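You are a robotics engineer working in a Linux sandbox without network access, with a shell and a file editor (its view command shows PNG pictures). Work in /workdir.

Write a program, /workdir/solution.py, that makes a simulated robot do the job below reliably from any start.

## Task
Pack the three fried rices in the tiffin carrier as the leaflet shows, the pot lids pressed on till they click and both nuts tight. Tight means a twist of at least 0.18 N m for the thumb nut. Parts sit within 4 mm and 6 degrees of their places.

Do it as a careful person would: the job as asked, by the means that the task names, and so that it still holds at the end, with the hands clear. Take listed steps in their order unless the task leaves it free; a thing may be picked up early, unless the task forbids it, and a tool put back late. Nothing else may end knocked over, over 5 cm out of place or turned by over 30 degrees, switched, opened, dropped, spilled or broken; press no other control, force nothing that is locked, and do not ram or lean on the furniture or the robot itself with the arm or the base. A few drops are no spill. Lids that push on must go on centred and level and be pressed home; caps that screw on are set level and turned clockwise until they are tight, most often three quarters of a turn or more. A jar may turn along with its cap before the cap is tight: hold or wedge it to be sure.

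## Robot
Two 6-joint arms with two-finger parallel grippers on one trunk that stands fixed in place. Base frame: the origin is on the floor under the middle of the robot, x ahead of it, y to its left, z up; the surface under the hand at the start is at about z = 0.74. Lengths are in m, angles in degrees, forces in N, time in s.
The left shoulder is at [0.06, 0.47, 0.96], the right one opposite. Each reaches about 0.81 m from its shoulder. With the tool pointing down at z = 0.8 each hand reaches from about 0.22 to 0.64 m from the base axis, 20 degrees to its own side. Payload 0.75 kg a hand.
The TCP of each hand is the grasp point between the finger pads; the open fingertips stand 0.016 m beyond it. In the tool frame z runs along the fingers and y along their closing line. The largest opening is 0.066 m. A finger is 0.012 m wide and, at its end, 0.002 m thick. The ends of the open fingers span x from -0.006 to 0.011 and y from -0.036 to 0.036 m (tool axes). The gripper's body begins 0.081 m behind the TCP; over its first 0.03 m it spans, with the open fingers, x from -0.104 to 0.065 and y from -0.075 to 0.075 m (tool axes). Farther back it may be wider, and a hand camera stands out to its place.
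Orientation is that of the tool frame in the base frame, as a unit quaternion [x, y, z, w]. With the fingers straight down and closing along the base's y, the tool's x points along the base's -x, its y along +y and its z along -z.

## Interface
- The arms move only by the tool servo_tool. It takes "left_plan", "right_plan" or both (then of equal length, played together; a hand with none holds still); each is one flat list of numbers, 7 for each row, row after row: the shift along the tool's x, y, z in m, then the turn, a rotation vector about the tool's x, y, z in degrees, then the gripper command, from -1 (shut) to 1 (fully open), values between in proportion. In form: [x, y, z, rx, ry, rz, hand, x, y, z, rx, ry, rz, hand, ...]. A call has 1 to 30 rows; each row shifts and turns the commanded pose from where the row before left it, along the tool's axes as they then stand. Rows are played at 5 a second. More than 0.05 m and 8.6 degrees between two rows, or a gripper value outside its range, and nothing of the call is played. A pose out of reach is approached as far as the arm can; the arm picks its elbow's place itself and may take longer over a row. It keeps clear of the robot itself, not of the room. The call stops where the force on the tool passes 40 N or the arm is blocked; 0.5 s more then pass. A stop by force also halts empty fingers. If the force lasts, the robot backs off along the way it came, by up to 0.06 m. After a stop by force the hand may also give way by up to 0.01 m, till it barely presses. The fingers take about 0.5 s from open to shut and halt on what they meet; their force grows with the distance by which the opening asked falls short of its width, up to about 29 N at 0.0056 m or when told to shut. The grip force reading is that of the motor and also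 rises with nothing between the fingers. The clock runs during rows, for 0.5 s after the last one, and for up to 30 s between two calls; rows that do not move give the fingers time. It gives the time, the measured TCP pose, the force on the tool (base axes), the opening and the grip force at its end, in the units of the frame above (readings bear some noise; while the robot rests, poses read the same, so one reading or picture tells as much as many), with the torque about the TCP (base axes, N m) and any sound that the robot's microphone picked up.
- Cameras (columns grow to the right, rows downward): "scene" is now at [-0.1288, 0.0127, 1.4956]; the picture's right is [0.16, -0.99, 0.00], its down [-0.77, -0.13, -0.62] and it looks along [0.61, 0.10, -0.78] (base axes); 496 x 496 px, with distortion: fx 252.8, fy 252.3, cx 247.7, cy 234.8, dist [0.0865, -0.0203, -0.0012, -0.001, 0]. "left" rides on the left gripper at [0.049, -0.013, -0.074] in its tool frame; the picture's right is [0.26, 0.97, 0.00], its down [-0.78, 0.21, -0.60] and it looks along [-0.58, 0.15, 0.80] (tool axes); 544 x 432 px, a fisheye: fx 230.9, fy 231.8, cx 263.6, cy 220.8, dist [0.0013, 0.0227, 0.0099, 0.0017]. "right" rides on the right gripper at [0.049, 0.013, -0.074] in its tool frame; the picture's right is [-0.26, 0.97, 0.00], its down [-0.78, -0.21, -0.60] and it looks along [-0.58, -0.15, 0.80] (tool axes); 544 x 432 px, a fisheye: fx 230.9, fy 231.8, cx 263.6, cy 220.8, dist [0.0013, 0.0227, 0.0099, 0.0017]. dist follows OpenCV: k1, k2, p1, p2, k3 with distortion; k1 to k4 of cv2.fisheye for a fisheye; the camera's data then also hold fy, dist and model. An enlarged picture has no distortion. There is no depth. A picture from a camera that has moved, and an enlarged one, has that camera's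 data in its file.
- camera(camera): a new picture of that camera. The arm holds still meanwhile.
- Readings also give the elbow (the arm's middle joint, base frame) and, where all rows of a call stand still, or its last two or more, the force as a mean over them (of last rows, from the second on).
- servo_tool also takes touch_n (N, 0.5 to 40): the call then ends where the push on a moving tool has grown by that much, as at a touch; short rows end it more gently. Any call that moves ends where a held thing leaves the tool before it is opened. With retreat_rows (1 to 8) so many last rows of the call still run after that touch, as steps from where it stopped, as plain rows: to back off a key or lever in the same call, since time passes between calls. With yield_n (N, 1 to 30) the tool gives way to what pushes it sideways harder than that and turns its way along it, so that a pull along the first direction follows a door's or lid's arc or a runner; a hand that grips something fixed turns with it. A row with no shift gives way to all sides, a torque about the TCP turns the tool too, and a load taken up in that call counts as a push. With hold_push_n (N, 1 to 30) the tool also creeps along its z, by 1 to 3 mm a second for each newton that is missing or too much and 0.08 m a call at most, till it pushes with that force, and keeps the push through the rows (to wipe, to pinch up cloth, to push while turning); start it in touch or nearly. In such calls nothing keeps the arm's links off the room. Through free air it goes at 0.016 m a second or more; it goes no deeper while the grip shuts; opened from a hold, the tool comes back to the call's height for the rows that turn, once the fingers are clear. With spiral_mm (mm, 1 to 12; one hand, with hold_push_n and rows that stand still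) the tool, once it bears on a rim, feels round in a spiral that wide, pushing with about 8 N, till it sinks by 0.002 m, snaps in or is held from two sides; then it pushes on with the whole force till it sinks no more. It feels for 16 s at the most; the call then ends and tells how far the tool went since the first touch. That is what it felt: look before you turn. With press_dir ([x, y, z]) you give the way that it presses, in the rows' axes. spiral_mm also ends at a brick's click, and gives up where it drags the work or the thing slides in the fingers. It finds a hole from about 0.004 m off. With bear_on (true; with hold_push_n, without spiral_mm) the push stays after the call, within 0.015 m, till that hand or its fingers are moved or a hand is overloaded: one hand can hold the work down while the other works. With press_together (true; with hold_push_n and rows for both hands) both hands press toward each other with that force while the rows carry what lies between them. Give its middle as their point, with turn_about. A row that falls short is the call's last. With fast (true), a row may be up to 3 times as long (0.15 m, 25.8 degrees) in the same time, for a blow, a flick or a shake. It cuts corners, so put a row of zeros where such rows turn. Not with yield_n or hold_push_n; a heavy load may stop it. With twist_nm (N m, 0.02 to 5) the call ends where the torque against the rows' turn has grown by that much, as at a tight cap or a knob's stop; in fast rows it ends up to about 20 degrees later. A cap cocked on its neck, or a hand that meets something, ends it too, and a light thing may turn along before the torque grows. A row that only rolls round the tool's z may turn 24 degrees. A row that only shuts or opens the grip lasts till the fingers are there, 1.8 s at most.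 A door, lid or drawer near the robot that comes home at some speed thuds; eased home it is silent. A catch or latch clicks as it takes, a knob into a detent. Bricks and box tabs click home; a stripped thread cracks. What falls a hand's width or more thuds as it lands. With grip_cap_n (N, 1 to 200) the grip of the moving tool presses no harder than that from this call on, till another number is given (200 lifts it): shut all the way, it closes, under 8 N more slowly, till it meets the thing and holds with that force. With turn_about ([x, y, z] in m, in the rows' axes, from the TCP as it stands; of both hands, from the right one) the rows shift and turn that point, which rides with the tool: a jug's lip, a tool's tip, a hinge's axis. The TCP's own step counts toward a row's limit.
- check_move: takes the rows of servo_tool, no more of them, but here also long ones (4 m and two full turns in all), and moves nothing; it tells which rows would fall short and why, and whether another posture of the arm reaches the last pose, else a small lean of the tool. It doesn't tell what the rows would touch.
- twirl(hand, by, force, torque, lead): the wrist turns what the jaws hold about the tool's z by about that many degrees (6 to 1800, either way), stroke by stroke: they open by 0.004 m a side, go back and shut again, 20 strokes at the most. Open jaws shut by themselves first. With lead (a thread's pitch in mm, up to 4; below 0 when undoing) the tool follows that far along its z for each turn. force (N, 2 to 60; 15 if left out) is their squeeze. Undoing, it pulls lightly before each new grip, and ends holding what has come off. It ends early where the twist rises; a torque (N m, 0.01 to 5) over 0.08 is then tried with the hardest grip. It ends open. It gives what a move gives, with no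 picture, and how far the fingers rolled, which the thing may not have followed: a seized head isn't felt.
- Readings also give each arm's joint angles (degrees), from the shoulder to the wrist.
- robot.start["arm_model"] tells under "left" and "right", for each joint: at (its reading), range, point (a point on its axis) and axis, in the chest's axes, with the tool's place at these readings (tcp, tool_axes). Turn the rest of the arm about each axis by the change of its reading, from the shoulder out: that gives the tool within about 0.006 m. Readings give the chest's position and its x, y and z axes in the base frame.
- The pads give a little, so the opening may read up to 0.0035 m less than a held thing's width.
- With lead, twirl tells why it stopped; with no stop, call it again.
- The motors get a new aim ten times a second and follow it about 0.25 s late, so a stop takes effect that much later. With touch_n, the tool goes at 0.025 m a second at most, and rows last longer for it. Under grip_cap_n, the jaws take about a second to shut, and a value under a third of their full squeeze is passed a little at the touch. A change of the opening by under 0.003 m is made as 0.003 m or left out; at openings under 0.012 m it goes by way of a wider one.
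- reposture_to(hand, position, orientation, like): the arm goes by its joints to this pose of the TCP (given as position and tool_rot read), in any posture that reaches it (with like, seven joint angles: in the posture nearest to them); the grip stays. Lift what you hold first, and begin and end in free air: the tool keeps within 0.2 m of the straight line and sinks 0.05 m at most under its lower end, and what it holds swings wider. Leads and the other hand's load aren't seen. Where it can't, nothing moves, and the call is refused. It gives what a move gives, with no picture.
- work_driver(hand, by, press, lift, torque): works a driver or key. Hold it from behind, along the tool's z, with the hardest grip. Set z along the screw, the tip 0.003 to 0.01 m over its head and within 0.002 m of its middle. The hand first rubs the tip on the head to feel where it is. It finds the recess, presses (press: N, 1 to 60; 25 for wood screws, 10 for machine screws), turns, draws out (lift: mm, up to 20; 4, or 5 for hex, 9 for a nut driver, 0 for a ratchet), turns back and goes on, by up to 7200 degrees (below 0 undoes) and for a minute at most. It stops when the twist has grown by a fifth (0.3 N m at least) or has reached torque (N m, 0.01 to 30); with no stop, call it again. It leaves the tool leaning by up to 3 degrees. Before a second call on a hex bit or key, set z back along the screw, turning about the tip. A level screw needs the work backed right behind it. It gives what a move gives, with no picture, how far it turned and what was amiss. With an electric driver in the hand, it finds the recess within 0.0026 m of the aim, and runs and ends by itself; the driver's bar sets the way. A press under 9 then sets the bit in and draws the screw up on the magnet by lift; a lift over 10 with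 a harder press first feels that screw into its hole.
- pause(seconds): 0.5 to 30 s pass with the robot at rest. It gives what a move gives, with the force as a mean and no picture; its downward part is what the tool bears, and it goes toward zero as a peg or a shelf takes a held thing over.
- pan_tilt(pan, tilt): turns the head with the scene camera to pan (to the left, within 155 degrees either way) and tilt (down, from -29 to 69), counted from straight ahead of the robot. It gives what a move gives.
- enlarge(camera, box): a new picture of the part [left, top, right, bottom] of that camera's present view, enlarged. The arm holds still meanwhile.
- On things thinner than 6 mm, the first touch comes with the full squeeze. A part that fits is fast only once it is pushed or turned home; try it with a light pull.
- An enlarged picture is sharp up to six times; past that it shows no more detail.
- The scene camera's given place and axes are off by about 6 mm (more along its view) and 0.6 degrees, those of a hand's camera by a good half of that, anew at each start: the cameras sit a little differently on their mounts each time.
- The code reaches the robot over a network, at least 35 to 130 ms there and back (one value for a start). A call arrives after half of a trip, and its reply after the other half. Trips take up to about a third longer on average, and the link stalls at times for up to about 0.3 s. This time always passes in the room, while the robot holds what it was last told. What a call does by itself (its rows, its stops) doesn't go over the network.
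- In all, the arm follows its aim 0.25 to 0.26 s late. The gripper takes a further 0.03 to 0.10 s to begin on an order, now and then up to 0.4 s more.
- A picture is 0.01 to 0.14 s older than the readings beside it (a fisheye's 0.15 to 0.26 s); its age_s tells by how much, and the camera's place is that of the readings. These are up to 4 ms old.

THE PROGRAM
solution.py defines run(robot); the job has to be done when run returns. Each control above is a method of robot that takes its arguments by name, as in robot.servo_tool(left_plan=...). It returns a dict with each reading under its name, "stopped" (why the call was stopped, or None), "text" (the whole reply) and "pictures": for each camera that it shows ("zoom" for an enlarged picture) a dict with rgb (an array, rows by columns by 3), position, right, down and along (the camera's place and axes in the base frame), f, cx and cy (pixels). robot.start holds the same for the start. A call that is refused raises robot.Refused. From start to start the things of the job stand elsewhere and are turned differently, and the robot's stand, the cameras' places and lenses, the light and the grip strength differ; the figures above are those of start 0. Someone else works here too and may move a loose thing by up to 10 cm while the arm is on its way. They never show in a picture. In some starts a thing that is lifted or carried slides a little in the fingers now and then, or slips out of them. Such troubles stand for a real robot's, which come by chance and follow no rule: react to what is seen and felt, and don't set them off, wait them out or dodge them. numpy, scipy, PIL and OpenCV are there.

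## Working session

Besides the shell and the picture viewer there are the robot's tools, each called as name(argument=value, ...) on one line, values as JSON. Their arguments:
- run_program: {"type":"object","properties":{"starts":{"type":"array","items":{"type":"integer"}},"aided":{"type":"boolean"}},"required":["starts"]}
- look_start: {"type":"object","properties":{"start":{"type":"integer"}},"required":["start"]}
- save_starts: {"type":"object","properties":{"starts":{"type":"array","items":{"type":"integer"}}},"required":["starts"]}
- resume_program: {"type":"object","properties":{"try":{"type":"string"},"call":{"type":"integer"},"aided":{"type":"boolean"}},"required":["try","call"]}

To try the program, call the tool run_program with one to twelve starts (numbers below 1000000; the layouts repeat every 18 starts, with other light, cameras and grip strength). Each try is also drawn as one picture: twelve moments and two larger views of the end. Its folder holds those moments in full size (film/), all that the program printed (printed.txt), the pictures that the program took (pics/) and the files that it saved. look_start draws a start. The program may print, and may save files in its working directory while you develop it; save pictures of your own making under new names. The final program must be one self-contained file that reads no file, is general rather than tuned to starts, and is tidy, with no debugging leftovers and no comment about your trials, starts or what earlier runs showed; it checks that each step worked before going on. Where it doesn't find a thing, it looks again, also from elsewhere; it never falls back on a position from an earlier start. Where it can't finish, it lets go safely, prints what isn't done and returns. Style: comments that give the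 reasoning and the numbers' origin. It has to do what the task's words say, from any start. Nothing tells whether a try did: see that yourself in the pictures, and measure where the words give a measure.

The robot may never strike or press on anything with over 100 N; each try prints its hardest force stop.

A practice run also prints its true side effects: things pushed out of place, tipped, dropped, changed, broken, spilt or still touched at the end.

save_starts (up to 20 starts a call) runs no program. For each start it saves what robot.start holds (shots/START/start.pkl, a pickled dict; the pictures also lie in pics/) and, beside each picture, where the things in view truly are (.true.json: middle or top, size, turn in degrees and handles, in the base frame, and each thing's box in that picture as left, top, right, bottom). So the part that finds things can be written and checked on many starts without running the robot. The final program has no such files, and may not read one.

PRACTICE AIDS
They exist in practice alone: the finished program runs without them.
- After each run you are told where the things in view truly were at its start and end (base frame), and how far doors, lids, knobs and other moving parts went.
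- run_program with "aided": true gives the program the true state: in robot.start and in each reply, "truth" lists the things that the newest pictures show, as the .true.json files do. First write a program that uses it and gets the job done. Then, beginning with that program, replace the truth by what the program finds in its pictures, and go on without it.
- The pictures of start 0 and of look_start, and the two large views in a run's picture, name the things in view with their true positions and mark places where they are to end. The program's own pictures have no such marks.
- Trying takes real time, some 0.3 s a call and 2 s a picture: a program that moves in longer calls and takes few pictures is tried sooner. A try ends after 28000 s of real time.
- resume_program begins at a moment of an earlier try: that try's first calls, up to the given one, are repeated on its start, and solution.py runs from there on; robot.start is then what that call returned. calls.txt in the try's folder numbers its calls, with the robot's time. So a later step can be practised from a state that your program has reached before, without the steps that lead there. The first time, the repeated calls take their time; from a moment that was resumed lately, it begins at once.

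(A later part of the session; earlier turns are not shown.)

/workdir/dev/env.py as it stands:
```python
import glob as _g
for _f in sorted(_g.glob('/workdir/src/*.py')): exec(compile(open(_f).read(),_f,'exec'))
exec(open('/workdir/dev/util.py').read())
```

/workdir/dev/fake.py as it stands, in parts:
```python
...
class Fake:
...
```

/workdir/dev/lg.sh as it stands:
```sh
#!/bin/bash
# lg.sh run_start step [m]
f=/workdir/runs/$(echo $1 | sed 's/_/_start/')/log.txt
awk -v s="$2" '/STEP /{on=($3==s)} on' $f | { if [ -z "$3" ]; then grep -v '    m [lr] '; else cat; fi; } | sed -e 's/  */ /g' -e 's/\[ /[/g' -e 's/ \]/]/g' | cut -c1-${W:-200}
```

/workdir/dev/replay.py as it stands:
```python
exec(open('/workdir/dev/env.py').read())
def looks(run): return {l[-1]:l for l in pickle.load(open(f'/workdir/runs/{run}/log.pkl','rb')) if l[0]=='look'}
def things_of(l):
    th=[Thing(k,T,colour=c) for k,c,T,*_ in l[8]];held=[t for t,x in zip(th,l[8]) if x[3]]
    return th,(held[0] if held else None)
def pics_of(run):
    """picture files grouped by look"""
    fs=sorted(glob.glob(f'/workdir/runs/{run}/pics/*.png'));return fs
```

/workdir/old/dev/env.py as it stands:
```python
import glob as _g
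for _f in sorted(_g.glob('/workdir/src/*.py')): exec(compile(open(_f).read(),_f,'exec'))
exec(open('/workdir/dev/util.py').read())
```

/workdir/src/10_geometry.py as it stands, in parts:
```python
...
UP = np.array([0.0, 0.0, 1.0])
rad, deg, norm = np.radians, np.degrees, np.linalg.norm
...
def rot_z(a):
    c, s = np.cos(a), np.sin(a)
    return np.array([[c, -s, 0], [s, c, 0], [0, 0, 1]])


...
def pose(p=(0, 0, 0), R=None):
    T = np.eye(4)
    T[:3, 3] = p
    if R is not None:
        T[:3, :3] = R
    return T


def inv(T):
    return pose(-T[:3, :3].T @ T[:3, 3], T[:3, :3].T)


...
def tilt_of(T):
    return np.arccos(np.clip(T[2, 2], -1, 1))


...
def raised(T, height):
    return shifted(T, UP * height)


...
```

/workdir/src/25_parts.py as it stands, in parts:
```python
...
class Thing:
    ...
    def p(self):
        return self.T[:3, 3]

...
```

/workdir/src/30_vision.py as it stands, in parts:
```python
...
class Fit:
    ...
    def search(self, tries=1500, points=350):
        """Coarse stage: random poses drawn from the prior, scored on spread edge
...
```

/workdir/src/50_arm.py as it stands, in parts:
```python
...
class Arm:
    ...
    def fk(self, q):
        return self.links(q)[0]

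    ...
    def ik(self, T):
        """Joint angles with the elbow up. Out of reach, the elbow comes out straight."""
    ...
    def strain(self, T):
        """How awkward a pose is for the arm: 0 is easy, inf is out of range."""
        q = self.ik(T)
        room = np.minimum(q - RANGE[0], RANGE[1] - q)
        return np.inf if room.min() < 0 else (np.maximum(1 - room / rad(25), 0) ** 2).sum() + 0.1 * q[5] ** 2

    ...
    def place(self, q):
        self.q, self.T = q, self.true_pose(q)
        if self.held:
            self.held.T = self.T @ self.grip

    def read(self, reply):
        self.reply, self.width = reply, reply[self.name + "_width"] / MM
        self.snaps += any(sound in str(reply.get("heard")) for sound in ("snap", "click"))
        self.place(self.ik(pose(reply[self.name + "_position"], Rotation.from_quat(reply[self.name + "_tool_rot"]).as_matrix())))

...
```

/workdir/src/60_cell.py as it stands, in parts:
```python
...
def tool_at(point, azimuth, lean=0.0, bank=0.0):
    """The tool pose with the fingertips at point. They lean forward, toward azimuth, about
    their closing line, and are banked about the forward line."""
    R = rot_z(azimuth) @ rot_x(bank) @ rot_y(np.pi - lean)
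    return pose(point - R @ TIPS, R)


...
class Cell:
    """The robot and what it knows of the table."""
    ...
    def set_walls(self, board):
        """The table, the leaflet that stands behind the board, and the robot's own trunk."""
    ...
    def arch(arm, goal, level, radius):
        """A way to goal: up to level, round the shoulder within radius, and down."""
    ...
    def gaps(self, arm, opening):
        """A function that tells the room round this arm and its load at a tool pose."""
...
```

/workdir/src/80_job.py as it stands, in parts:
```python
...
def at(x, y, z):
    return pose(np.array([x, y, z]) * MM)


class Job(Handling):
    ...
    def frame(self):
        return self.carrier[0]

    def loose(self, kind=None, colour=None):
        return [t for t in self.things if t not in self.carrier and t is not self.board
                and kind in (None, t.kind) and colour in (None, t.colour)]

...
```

```bash
cd /workdir; dev/lg.sh 010_19 12 m | sed -n '/NUTH 9.28/,$p' | grep -v tighten | sed -e 's/ d\[[^|]*|/ |/' | cut -c1-130; echo; dev/lg.sh 010_25 13 | grep -e NUTH -e stroke -e tighten -e STOPPED| cut -c1-110 | awk 'NR<4 || NR>18'| head -36
```

```text
[294] NUTH 9.28938365195886
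[298] m l n1 e[0.5 0.4 0.9][-0.1 -0.1 -0.1] F[0.3 0.2 -0.4] w33.9 
[300] stroke None 0.06 25.8 89.9 [0.6 -1.2 21.5] [(0.934, -103.0, 0)]
[305] stroke None 0.03 25.8 89.8 [0. -0.5 21.5] [(0.934, 168.0, 0)]
[309] stroke None 0.06 25.8 89.6 [0. -0.5 21.4] [(0.933, 79.0, 0)]
[313] stroke None 0.05 25.8 90.2 [0.5 -0.6 21.4] [(0.933, -11.0, 0)]
[318] stroke None 0.02 25.8 89.8 [0.5 -0.4 21.5] [(0.933, -100.0, 0)]
[320] L39 l sc0.39 | frame 0.51/513 [-1.2 1.5 -0.3] y-0.2 t0.3
[320] L40 l sc0.60 | nut 0.53/331 [1.2 0.5 -0.1] y0.0 t2.9
[320] NUTH 9.213265969120199
[322] m l n1 e[0.5 0.1 0.3][-0.1 -0.1 -0.2] F[6.2 -6. 2.7] w33.9 
[325] stroke None 0.1 25.499999999999996 90.0 [1.4 -1.7 21.4] [(0.933, 175.0, 0)]
[329] stroke None 0.12 25.499999999999996 89.8 [1.4 -0.5 21.2] [(0.933, 94.0, 0)]
[334] stroke None 0.1 25.8 89.5 [2.1 -0.3 21.5] [(0.933, 34.0, 0)]
[338] stroke None 0.11 25.499999999999996 90.3 [1.3 0.1 21.8] [(0.932, -59.0, 0)]
[342] stroke None 0.05 25.499999999999996 90.5 [1.6 0.3 21.9] [(0.932, -149.0, 0)]
[344] L41 l sc0.51 | frame 0.48/408 [2.2 3.6 -1.4] y0.1 t0.8
[344] L42 l sc0.58 | nut 0.50/331 [0.9 0. -0.4] y-0.0 t1.9
[344] NUTH 8.80705979596008
[347] m l n1 e[-0.9 0.7 1.6][-0.2 -0.2 -0.2] F[-1.3 2.1 -1.2] w33.6 
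[348] m l n1 e[-0.5 0.1 -1.][0.1 0.1 0.] F[-3.2 2.6 -2.1] w33.6 
[350] stroke None 0.04 25.2 89.3 [1.5 -0.7 20.3] [(0.932, 132.0, 0)]
[354] STOPPED stopped in row 6 (left hand): the torque grew by the amount asked; the commanded pose is now the measured one
[354] stroke stopped in row 6 (left hand): the torque grew by the amount asked; the commanded pose is now the measured one -0.08 2
[355] L43 l sc0.58 | frame 0.43/468 [-2.9 2.2 -1.3] y-0.5 t0.4
[355] L44 l sc0.60 | nut 0.57/331 [0.5 0.7 0.6] y0.0 t2.9
[355] NUTH 9.408362751445742
[361] m l n15 e[-1.6 -0.9 -3.][0.1 0.3 0.4] F[0. -0.1 -1.2] w33.9 
[362] m l n1 e[-1.7 -0.6 -2.6][0.2 0.3 0.4] F[-3.5 4. -2.4] w33.9 
[364] m l n1 e[-1.2 -0.7 -0.6][0.2 0.3 -0.2] F[-3.7 4.8 -3.] w33.9 
[399] L45 l sc0.56 | frame 0.40/318 [-1.7 -2. -1.3] y-0.4 t0.2
[399] L46 l sc0.59 | nut 0.56/335 [-0.5 1.3 1.5] y-0.0 t3.0
[399] NUTH 10.863966424174976 [(0.931, 31.0, 0)]
[403] m l n3 e[-0.9 -0.4 -0.1][-0.7 -0.1 -0.3] F[-4.8 5.5 -3.] w34.2 

[276] NUTH 7.59794450093676
[289] stroke None 0.07 25.499999999999996 6.3 [-0.3 0.5 18.9] [(0.936, 88.0, 0)]
[293] stroke None 0.06 25.499999999999996 6.1 [-0.5 -0.1 18.] [(0.936, -1.0, 0)]
[359] NUTH 4.622396938162909
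[362] stroke None 0.03 25.499999999999996 6.1 [-1.5 0.4 22.4] [(0.933, -179.0, 0)]
[366] stroke None 0.03 25.499999999999996 5.9 [-1.6 1.1 22.4] [(0.933, 91.0, 0)]
[370] stroke None 0.05 25.499999999999996 5.8 [-1.3 0.9 22.7] [(0.933, 0.0, 0)]
[374] stroke None 0.04 25.499999999999996 5.8 [-1.7 0.5 23.1] [(0.932, -90.0, 0)]
[379] stroke None 0.04 25.499999999999996 5.8 [-1.2 0.2 22.9] [(0.932, -180.0, 0)]
[380] NUTH 3.3765290868813524
[386] stroke None 0.04 25.499999999999996 7.1 [-1.3 -1. 20.7] [(0.932, 89.0, 0)]
[390] stroke None 0.02 25.499999999999996 7.0 [-1.3 -0.5 21.] [(0.931, 0.0, 0)]
[394] stroke None 0.04 25.499999999999996 7.1 [-1.3 -0.6 20.7] [(0.931, -90.0, 0)]
[398] STOPPED stopped in row 5 (right hand): the torque grew by the amount asked; the commanded pose is now th
[398] stroke stopped in row 5 (right hand): the torque grew by the amount asked; the commanded pose is now the
[399] NUTH 1.9697279958943437
[406] tighten None 0.12 25.2 -81.1 -80.4
[408] tighten None 0.22 25.1 -79.4 -78.4
[409] tighten None 0.25 25.1 -77.6 -76.4
[411] tighten None 0.23 25.1 -75.4 -74.4
[412] tighten None 0.24 25.1 -73.6 -72.4
[413] tighten None 0.26 25.1 -71.7 -70.4
[415] tighten None 0.24 25.1 -70.0 -68.4
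[416] tighten None 0.26 25.1 -68.1 -66.4
[418] tighten None 0.35 25.2 -65.9 -64.4
[419] NUTH 2.07422106178079 [(0.931, -135.0, 0)]
```

```bash
cd /workdir; python - <<'E'
from PIL import Image
import numpy as np
a=[np.array(Image.open(f'runs/{p}.jpg')) for p in ('010_start19/L033','010_start19/L040')]
w=max(x.shape[1] for x in a)
im=Image.fromarray(np.vstack([np.pad(x,((0,0),(0,w-x.shape[1]),(0,0))) for x in a]));im.save('tmp/a.png')
E
```

```text
(no output)
```

View /workdir/tmp/a.png

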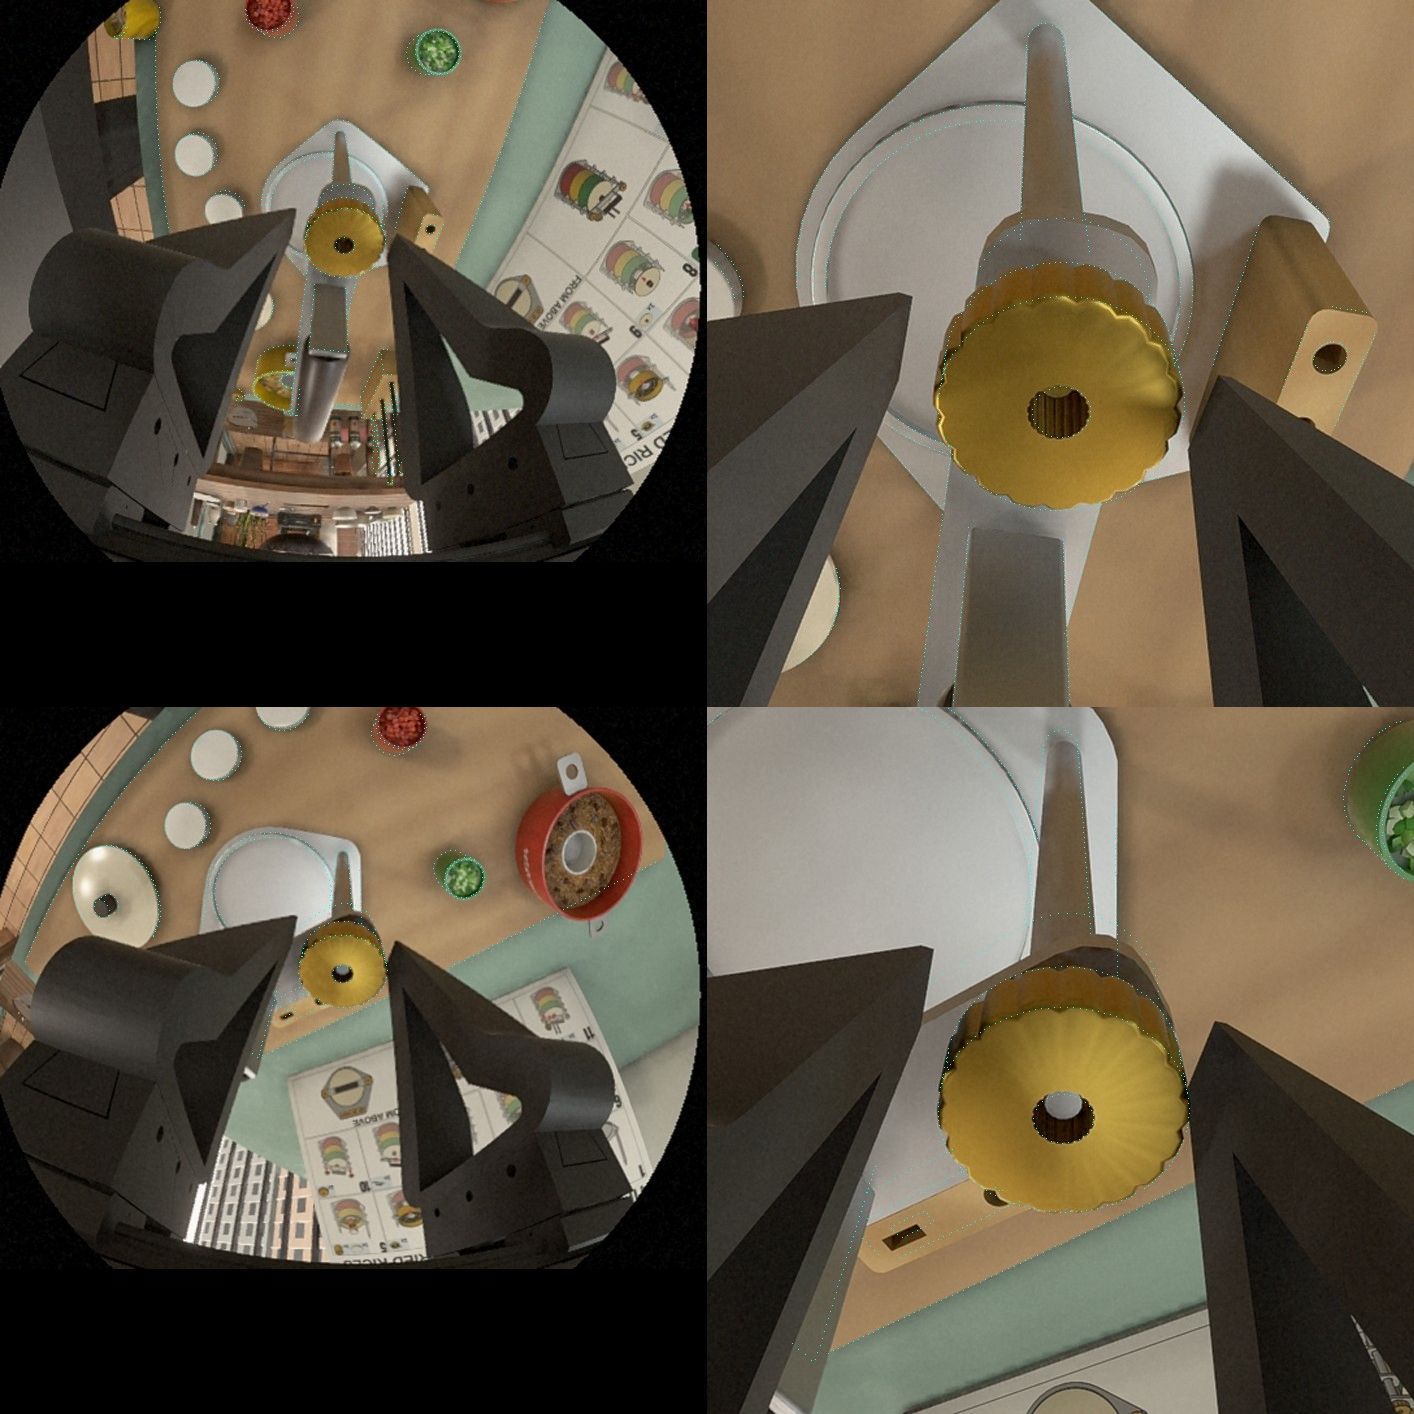

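```bash
cd /workdir; for r in 28 18; do for s in 1 4 7; do echo "-- $r $s";dev/lg.sh 010_$r $s m | sed -n '/INSERT/,$p' | sed -e 's/ d\[[^|]*|/ |/' -e 's/| held \([^ ]*\) .*@/| \1 @/'| grep -e ' L[0-9]' -e touch | tail -7 | cut -c1-120; done; done; dev/lg.sh 010_34 3 | tail -5 | cut -c1-160; for r in 24 25 34; do dev/lg.sh 010_$r 12 | tail -3 | cut -c1-140; done
```

```text
-- 28 1
[227] L32 l sc0.71 | frame 0.68/82 [-0.4 0.7 -0.2] y0.1 t0.1 | 0.67/356 @[0.2 -2.1 129.4] t3.3
[232] L33 l sc0.69 | frame 0.66/102 [0.3 -0.9 -0.] y0.0 t0.1 | 0.66/356 @[0.7 1. 135.5] t0.3
[238] m l n4 e[0.5 -0.2 0.6][-0. -0.1 -0.] F[-3.2 7.4 -5.8] w3.2 touch 
[238] L34 l sc0.69 | frame 0.63/101 [-0.2 0.3 -0.1] y-0.0 t0.1 | 0.66/354 @[0.6 -0.8 124.3] t0.1
[243] m l n12 e[0.1 -1.4 0.9][0.1 0.1 0.] F[-3.4 5.2 -3.1] w3.2 touch 
[245] m l n3 e[0.3 -2.2 2.1][-0. 0.1 -0.1] F[0.2 0.2 -1.] w3.2 touch 
[247] L35 l sc0.76 | red tier 0.78/375 [-0. -1.5 -0.1] y1.2 t0.1
-- 28 4
[374] m r n4 e[-0.5 -1.4 -0.2][-0.2 0.2 0.] F[-1.9 -2.3 -3.7] w3.4 touch 
[374] L54 r sc0.72 | frame 0.72/126 [0.3 -0.2 -0.8] y-0.1 t0.2 | 0.68/427 @[-0.8 -2.3 139.2] t0.6
[378] m r n4 e[-0.1 -0.9 -2.3][-0.2 0.1 -0.] F[5.5 7.3 -2.1] w3.4 touch 
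[378] L55 r sc0.72 | frame 0.70/134 [-0.3 0.2 -0.] y0.3 t0.2 | 0.68/422 @[-0.2 -0.8 122.9] t0.3
[382] m r n7 e[0. -0. -0.8][0.2 -0.2 0.] F[3.6 7.4 -2.1] w3.2 touch 
[383] m r n3 e[0.3 0.5 4.8][0.2 -0.3 -0.3] F[-3.7 -5.5 -2.4] w3.4 touch 
[387] L56 r sc0.74 | yellow tier 0.72/422 [0. -0.2 0.5] y-0.5 t0.2
-- 28 7
[496] m l n4 e[-0.5 -0.5 -2.7][0. -0.1 -0.2] F[3.8 -7. -2.2] w3.2 touch 
[496] L75 l sc0.69 | frame 0.68/114 [-0. -0.2 -0.5] y0.5 t0.4 | 0.67/401 @[-0.3 -0.5 139.3] t0.7
[502] m l n4 e[0.2 0.3 1.5][-0.3 -0.2 -0.2] F[3.9 -6.1 2.2] w3.2 touch 
[502] L76 l sc0.69 | frame 0.64/119 [-0.2 -0.1 0.5] y-0.2 t0.3 | 0.69/395 @[1.2 -0.9 125.9] t1.9
[504] m l n2 e[0.5 -0.5 8.6][-0.8 -0.5 0.] F[-4.2 8. -0.5] w3.4 touch 
[506] m l n5 e[1.6 -1.9 11.3][-1. -0.9 0.1] F[-3.9 4.4 4.2] w4.9 touch 
[510] L77 l sc0.53 | green tier 0.36/386 [-0.7 -1.6 1.8] y1.1 t0.3
-- 18 1
[192] m l n4 e[0.9 0.5 0.5][-0. -0.2 0.1] F[4.7 -8.6 -0.4] w3.2 touch 
[192] L33 l sc0.67 | frame 0.63/222 [0.2 -0.4 -0.5] y0.1 t0.3 | 0.64/399 @[-0.2 1.1 142.5] t0.4
[198] m l n4 e[0.2 0.3 1.1][0.1 -0.1 -0.1] F[-0.5 0.8 -4.7] w3.2 touch 
[198] L34 l sc0.64 | frame 0.61/220 [-0. 0.3 0.] y-0.2 t0.3 | 0.59/395 @[-0.2 -0. 124.7] t0.1
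[202] m l n12 e[0.5 0.3 2.4][0.1 -0.4 -1.] F[0.8 0.3 -2.4] w3.4 touch 
[204] m l n4 e[0.5 -0. 2.4][0.1 -0.5 -1.2] F[1.1 -2.6 2.6] w3.2 touch 
[207] L35 l sc0.71 | red tier 0.66/406 [-0.3 -1. -0.2] y2.1 t0.4
-- 18 4
[331] m r n4 e[0.1 0.8 1.2][-0. 0.1 0.1] F[2.7 4.2 -1.3] w3.4 touch 
[331] L55 r sc0.67 | frame 0.68/149 [-0. 0.3 0.] y0.1 t0.1 | 0.63/382 @[0.1 0.5 141.8] t0.2
[335] m r n4 e[-0. -0. 0.][-0.1 0. 0.1] F[-3. -4. -2.4] w3.4 touch 
[335] L56 r sc0.66 | frame 0.63/156 [-0.2 0.4 0.4] y-0.1 t0.0 | 0.63/373 @[-0.2 0. 123.3] t0.2
[338] m r n7 e[0.5 1.3 1.8][0.2 -0. -0.] F[1.9 3.4 -1.6] w3.4 touch 
[340] m r n4 e[0.1 1.2 3.3][0.1 -0.1 0.1] F[1.5 1.7 1.9] w3.4 touch 
[343] L57 r sc0.68 | yellow tier 0.64/396 [0.4 -0.2 -0.6] y-0.2 t0.2
-- 18 7
[482] m l n4 e[-0.1 -0.4 2.9][-0.2 -0.2 -0.4] F[-5.4 6.7 -6.5] w3.4 touch 
[482] L79 l sc0.68 | frame 0.70/136 [0.2 0.1 -0.2] y0.2 t0.3 | 0.63/391 @[-0.6 -1.1 144.7] t0.7
[487] m l n4 e[1. -1. 1.1][-0.1 -0.1 -0.1] F[2.4 -3.4 -3.] w3.4 touch 
[487] L80 l sc0.69 | frame 0.72/130 [-0. -0.2 -0.1] y-0.2 t0.3 | 0.63/393 @[1.4 -1.2 126.2] t0.7
[489] m l n2 e[0.6 -1. 7.6][-0.5 -0.5 -0.] F[-4.8 7.2 -1.1] w3.4 touch 
[491] m l n5 e[1. -1.8 11.2][-0.9 -0.8 -0.2] F[1.2 -0.6 4.8] w4.4 touch 
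[494] L81 l sc0.56 | green tier 0.39/403 [0.4 0.8 0.2] y0.8 t0.4
[208] q [-43. 34. 100. -0. 46. -103.] lean 0.0
[219] L35 l sc0.69 d[0.7 0.4 -0.6][-0. -0.3 -0.1] | cap 0.87/90 [0.2 -0.2 -0.1] y-0.1 t0.1
[221] L36 l sc0.68 d[0.1 0.2 0.][0.3 0.1 -0.1] | cap 0.87/97 [-0.2 0.1 -0.1] y-0.0 t0.1
[226] L37 l sc0.70 d[-0.6 0.1 -0.2][-0.1 -0. 0.] | held 0.71/95 [0. 0.6 -0.3] [11. 0.9 0.] @[-17.1 148.8 31.3] t10.7
[229] TROUBLE Trouble('no clear way for the left arm') [' self.travel(plan.arm, raised(self.frame.T @ seat, approach) @ inv(plan.arm.grip))']
[185] L25 r sc0.86 d[0.4 0.7 -0.4][-0.1 0.1 -0.] | held 0.79/67 [0.1 -1.7 -1.] [-0.4 -0.1 -0.] @[-51. -405.8 25.2] t16.0
[185] PUT_DOWN right [304. 80. 749.]
[190] TROUBLE Trouble('no clear way for the right arm') [' self.travel(arm, raised(goal, 0.025) @ inv(arm.grip))']
[320] GRAB left nut [0.5 1.9 22.]
[320] q [-65. 57. 53. 0. 70. 85.] lean 0.0
[333] TROUBLE Trouble('no clear way for the left arm') [' self.travel(arm, raised(thing.T @ grasp, over), hold.opening)']
```

```bash
cd /workdir; cat >> dev/replay.py <<'E'
def rebuild(run,n):
    """a Job in the state after look n (the other arm parked)"""
    exec(open('/workdir/dev/fake.py').read().split("exec(open('/workdir/dev/env.py').read())")[1],globals())
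    L=looks(run);l=L[n];Cell.find_mount=staticmethod(lambda arm,v:setattr(arm,'mount',inv(arm.fk(arm.q))@v.T))
    c=Job(Fake(0));th,held=things_of(l);c.things=th;c.set_walls([t for t in th if t.kind=='board'][0]);c.carrier=[t for t in th if t.kind=='frame']
    c.carrier+=[t for t in th if t is not held and t.kind!='frame' and norm(t.p[:2]-c.frame.p[:2])<.09 and t.p[2]>.7515]
    for a in c.arms:
        a.place(a.ik(tool_at(np.array([0.25, 1.17 * a.shoulder[1], 1.04]), 0.0)))
        if a.name==l[1]:
            a.errors,a.mount,a.width=l[5],l[6],l[7];a.held=held
            if held: a.grip=a.anchor=inv(l[3])@held.T
            a.place(l[2]);arm=a
    return c,arm
def why(c,arm,goal,rise=0.03,radius=.5):
    gap=c.gaps(arm,arm.width);print('goal q',deg(arm.ik(goal)).round(),'gap',round(gap(goal)*1e3),'start',round(gap(arm.T)*1e3))
    for T in c.arch(arm,goal,max(arm.T[2,3],goal[2,3])+rise,radius)[::3]: print('  ',(T[:3,3]*1e3).round(),deg(arm.ik(T)).round(),round(gap(T)*1e3))
E
cat > tmp/q.py <<'E'
exec(open('/workdir/dev/replay.py').read())
np.set_printoptions(precision=0,suppress=True,linewidth=170)
c,arm=rebuild('010_start34',37);t=arm.held
print([round(arm.strain(raised(c.frame.T@at(0,0,38.2),.024)@pose(R=rot_z(rad(a)))@inv(arm.grip)),1) for a in range(0,360,30)])
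c,arm=rebuild('010_start25',25);t=arm.held
print([round(arm.strain(at(304,80,774)@pose(R=rot_z(rad(a)))@inv(arm.grip)),1) for a in range(0,360,30)],deg(tilt_of(-inv(arm.grip))))
E
python tmp/q.py; dev/lg.sh 010_25 12 | head -8| cut -c1-150;  dev/lg.sh 010_34 12 | tail -9| cut -c1-150; python - <<'E'
from PIL import Image
import numpy as np
a=[np.array(Image.open(f'/workdir/runs/{p}.jpg').crop((150,60,560,400))) for p in ('010_start34/L036','010_start34/L037','010_start25/L024','010_start25/L025')]
Image.fromarray(np.hstack(a)).save('/workdir/tmp/a.png')
E
```

```text
[np.float64(0.5), np.float64(1.3), inf, np.float64(0.6), np.float64(0.6), np.float64(1.1), inf, inf, inf, np.float64(1.3), np.float64(0.5), np.float64(0.4)]
[inf, inf, inf, np.float64(1.2), np.float64(0.4), np.float64(0.2), np.float64(0.3), np.float64(0.6), inf, inf, inf, inf] 19.538576492308007
[165] STEP 12 pack_nut [1]
[165] FETCH nut [0. 76. 174.8] 0.032
[165] SET_ASIDE nut Plan(cost=np.float64(1.2666536396387822), arm=<<run_path>.Arm object at 0x7f2d77895310>, grasp=array([[0. , 1. , -0. , 0.],
 [0.9, -0. , -0.3, 0.],
 [-0.3, 0. , -0.9, 0.],
 [0. , 0. , 0. , 1.]]), turn=array([[-0.9, -0.5, 0. , 0.],
 [0.5, -0.9, 0. , 0.],
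 [0. , 0. , 1. , 0.],
[297] L46 r sc0.61 d[0. 0. 0.][-0.1 -0. -0.] | nut 0.50/306 [0.1 -0.1 -0.3] y0.0 t0.1
[304] L47 r sc0.69 d[-0.7 -0.2 -0.][0.1 0. 0.1] | held 0.67/66 [1. 0.6 -2.] [0.7 -1.8 -0.] @[-93.3 -347.6 31.5] t2.4
[304] PUT_DOWN right [304. -40. 749.]
[312] L48 r sc0.72 d[-0.4 -0.3 0.7][0.3 0.2 -0.1] | held 0.59/68 [0.7 0.5 -2.6] [-0.5 2.6 0.1] @[-87.2 -62.1 20.9] t5.0
[317] LET_GO right
[320] L49 r sc0.70 d[-0.1 0.1 0.][-0.2 0.1 0.] | nut 0.69/75 [0.7 0.3 1.1] y-0.0 t0.0
[320] GRAB left nut [0.5 1.9 22.]
[320] q [-65. 57. 53. 0. 70. 85.] lean 0.0
[333] TROUBLE Trouble('no clear way for the left arm') [' self.travel(arm, raised(thing.T @ grasp, over), hold.opening)']
```

View /workdir/tmp/a.png

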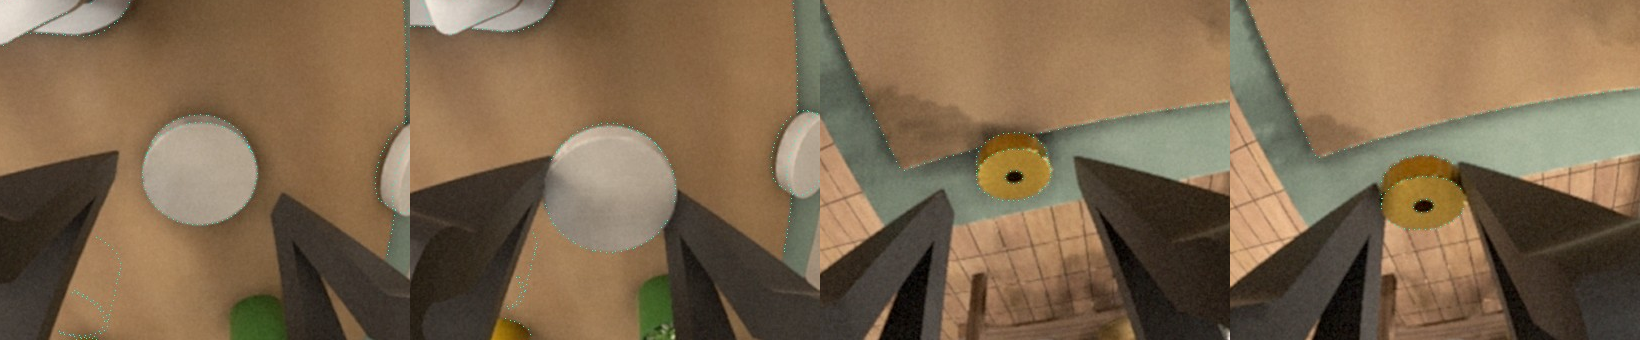

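```bash
cd /workdir; cat > tmp/q.py <<'E'
exec(open('/workdir/dev/replay.py').read())
np.set_printoptions(precision=0,suppress=True,linewidth=170)
c,arm=rebuild('010_start25',25);t=arm.held
why(c,arm,at(304,80,774)@pose(R=rot_z(rad(150)))@inv(arm.grip))
c,R=rebuild('010_start34',49);L=c.arms[0];R.place(R.ik(tool_at(np.array([0.25,-.55, 1.04]), 0.0)))
t=min(c.loose('nut'),key=lambda t:norm(t.p[:2]-[.304,-.04]))
best=min((tool_at(t.p+UP*.03,a) for a in rad(np.arange(0,360,5))),key=lambda T:abs(L.ik(T)[5]-rad(85)))
why(c,L,best,0,.6)
E
python tmp/q.py
```

```text
goal q [67. 48. 68. -4. 45.  9.] gap 20 start 20
   [ 327. -390.  813.] [ 19.   7. 135.  -6.  38. 114.] 20
   [ 344. -361.  828.] [ 24.   8. 129.  -7.  43. 107.] 20
   [ 363. -312.  828.] [ 32.  13. 122. -10.  45.  96.] 20
   [ 375. -259.  828.] [ 39.  18. 115. -12.  46.  85.] 9
   [ 377. -200.  828.] [ 45.  22. 108. -14.  46.  73.] 20
   [ 371. -139.  828.] [ 51.  26. 102. -14.  45.  59.] -6
   [354. -77. 828.] [ 57.  30.  95. -13.  44.  44.] -12
   [327. -14. 828.] [ 62.  34.  88. -10.  43.  28.] -13
   [290.  48. 828.] [67. 39. 79. -4. 43.  9.] 19
   [302.  77. 798.] [67. 48. 68. -4. 45.  9.] 20
goal q [-65.  55.  53.  -0.  73.  85.] gap 17 start 20
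   [ 269.  542. 1056.] [ 19. -26. 116.  -0.  90.  25.] 20
   [ 314.  510. 1056.] [  9. -19. 111.  -0.  89.  32.] 20
   [ 353.  465. 1056.] [ -1. -13. 105.  -0.  88.  39.] 20
   [ 382.  407. 1056.] [-11.  -6.  98.  -0.  88.  47.] 20
   [ 399.  339. 1056.] [-21.   1.  90.  -0.  89.  54.] 20
   [ 402.  263. 1056.] [-31.   8.  81.  -0.  91.  61.] 20
   [ 387.  183. 1056.] [-41.  15.  71.  -0.  94.  68.] 20
   [ 354.  102. 1056.] [-51.  23.  58.  -0.  98.  76.] 20
   [ 303.   25. 1056.] [-61.  34.  40.  -0. 106.  83.] 20
   [294. -25. 998.] [-65.  45.  31.  -0. 104.  85.] 20
   [302. -41. 912.] [-65.  49.  41.  -0.  90.  85.] 18
   [302. -41. 825.] [-65.  52.  51.  -0.  76.  85.] 3
```

```bash
cd /workdir; python - <<'E'
import re,glob,collections,numpy as np
D=collections.defaultdict(list)
for f in glob.glob('runs/010_*/log.txt'):
    prev=''
    for l in open(f):
        if re.search(r'\] L\d+ ',l):
            for m in re.finditer(r'\| (?:\w+ )?(tier|pot|cap|lid|handle|nut|stick|paddle|frame) ([\d.]+)/(\d+)',l): D[m[1]+('*' if 'CHECK_SEATED' in prev else '')].append(float(m[2]))
        prev=l
for k,v in sorted(D.items()): print(k,len(v),np.sort(v).round(2) if len(v)<22 else np.percentile(v,[0,5,10,20,30,50,90]).round(2))
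E
dev/lg.sh 010_19 16 | sed -e 's/ d\[[^|]*|/ |/' | cut -c1-150;  dev/lg.sh 010_28 3 m | sed -n '/LOWER/,$p' | sed -e 's/ d\[[^|]*|/ |/' | cut -c1-110; dev/lg.sh 010_25 16 m| tail -6 | cut -c1-150
```

```text
cap 45 [0.77 0.79 0.8  0.83 0.85 0.86 0.93]
cap* 8 [0.74 0.75 0.79 0.85 0.89 0.91 0.95 0.96]
frame 350 [0.   0.18 0.28 0.4  0.48 0.62 0.7 ]
handle 19 [0.75 0.77 0.78 0.79 0.81 0.81 0.82 0.83 0.83 0.84 0.84 0.85 0.85 0.85
 0.85 0.86 0.86 0.87 0.87]
handle* 5 [0.4  0.51 0.65 0.71 0.73]
lid 6 [0.78 0.79 0.79 0.83 0.88 0.89]
nut 41 [0.2  0.47 0.47 0.49 0.5  0.51 0.69]
paddle 16 [0.59 0.6  0.64 0.67 0.7  0.71 0.71 0.72 0.72 0.72 0.72 0.73 0.74 0.75
 0.76 0.79]
paddle* 6 [0.38 0.4  0.58 0.69 0.71 0.74]
pot 14 [0.58 0.62 0.63 0.63 0.64 0.64 0.65 0.66 0.68 0.68 0.68 0.69 0.74 0.76]
pot* 7 [0.3  0.37 0.7  0.7  0.71 0.75 0.77]
stick 31 [0.08 0.74 0.79 0.83 0.83 0.84 0.87]
stick* 10 [0.2  0.21 0.33 0.67 0.68 0.72 0.77 0.77 0.79 0.87]
tier 23 [0.11 0.67 0.67 0.68 0.69 0.71 0.77]
tier* 8 [0.2  0.36 0.39 0.64 0.66 0.71 0.72 0.78]
[566] STEP 16 stow ['paddle', -26]
[566] FETCH paddle [82. -26. 29.] 0.059000000000000004
[566] GRAB right paddle [-0. -6.3 139.7]
[566] q [3. 32. 85. 38. 67. -103.] lean 35.0
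[580] L68 r sc0.53 | paddle 0.70/75 [1.8 -0.5 0.2] y-0.1 t1.1
[582] L69 r sc0.52 | paddle 0.75/80 [0.2 0. 0.3] y-0.1 t1.2
[588] L70 r sc0.53 | held 0.76/108 [-0.1 -0.3 0.3] [-0. 0.1 -0.5] @[112.7 -335.7 55.2] t1.0
[594] WATCH left [0.5 -0. 0.8]
[602] INSERT right [82. -26. 4.]
[602] L71 r sc0.61 | frame 0.67/717 [-0.3 0.4 1.] y-0.1 t0.0 | held 0.77/246 [-0.8 -0.5 1.1] [0.8 0.2 -0.] @[81.1 -30.9 79.4] t0.9
[604] L72 r sc0.62 | frame 0.67/716 [-0.1 0.1 0.2] y-0.0 t0.1 | held 0.81/257 [-0.9 -0.6 1.7] [1. 0.2 -0.1] @[80.9 -26.1 78.] t0.2
[611] L73 r sc0.63 | frame 0.66/735 [-0. -0.3 -0.3] y0.0 t0.2 | held 0.78/219 [-0.9 -1.5 1.6] [0.7 0.2 0.] @[82.8 -27.3 61.1] t0.6
[611] LOWER right [82. -26. 29.]
[615] LET_GO right
[618] CHECK_SEATED right paddle [82. -26. 4.]
[618] L74 r sc0.61 | paddle 0.71/87 [-0.2 -1.8 0.6] y-0.0 t0.4
[323] LOWER left [0.5 -0.1 38.2]
[325] m l n1 e[0.1 0.2 -0.][-0. 0. -0.1] F[-2.6 4.5 1.3] w40.6 touch 
[325] LET_GO left
[328] m l n2 e[-0.4 2.5 -7.6][0.8 0.3 0.1] F[-1.1 2.1 -2.5] w50.6 
[329] CHECK_SEATED left cap [0.5 -0.1 39.2]
[329] L48 l sc0.63 | cap 0.79/77 [-1.2 0. -0.5] y-0.0 t0.1
[331] m l n1 e[-0.3 -0.4 1.3][-0.1 -0.1 0.2] F[1.1 -1.1 -1.] w0.0 
[332] m l n3 e[-1.2 0.2 3.9][0.2 0. -0.2] F[-2.9 4.8 3.4] w0.0 touch 
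[334] m l n2 e[-0.8 -0.1 3.8][0.2 -0.1 -0.2] F[-1.3 2.4 3.6] w0.0 touch 
[336] SOUND snap
[336] m l n1 e[-1.1 0.1 2.6][0.2 -0.3 -0.2] F[-2.2 2.1 4.9] w0.0 touch 
[337] m l n3 e[-1.5 1.2 -0.7][0.3 0.1 0.] F[-0.9 0.9 -0.8] w0.0 
[337] CHECK_SEATED left cap [0.5 -0.1 38.2]
[337] L49 l sc0.67 | cap 0.85/86 [-0.3 -1.4 -0.6] y0.0 t0.1
[697] m r n4 e[-32.6 -36.9 -18.7][-0.1 -0.2 0.2] F[5. 6. -2.6] w2.7 
[697] TROUBLE Trouble('the right arm: out of reach') [' File "solution.py", line 1752, in follow']
[700] m l n4 e[0.5 -0. -13.][0.5 0.9 0.] F[5.9 -2.3 -1.] w65.7 touch 
[704] m r n4 e[-9. -8.7 4.2][0.6 -0.6 -0.2] F[4.1 3.9 0.6] w14.9 touch 
[710] m l n25 e[-2.5 -2. -5.8][-1.3 -0.5 0.1] F[2.4 0. -0.3] w65.7 
[717] m r n25 e[-4.4 -3. 5.8][1.8 -2.2 -0.] F[-0.5 -0.4 3.7] w14.9 
```

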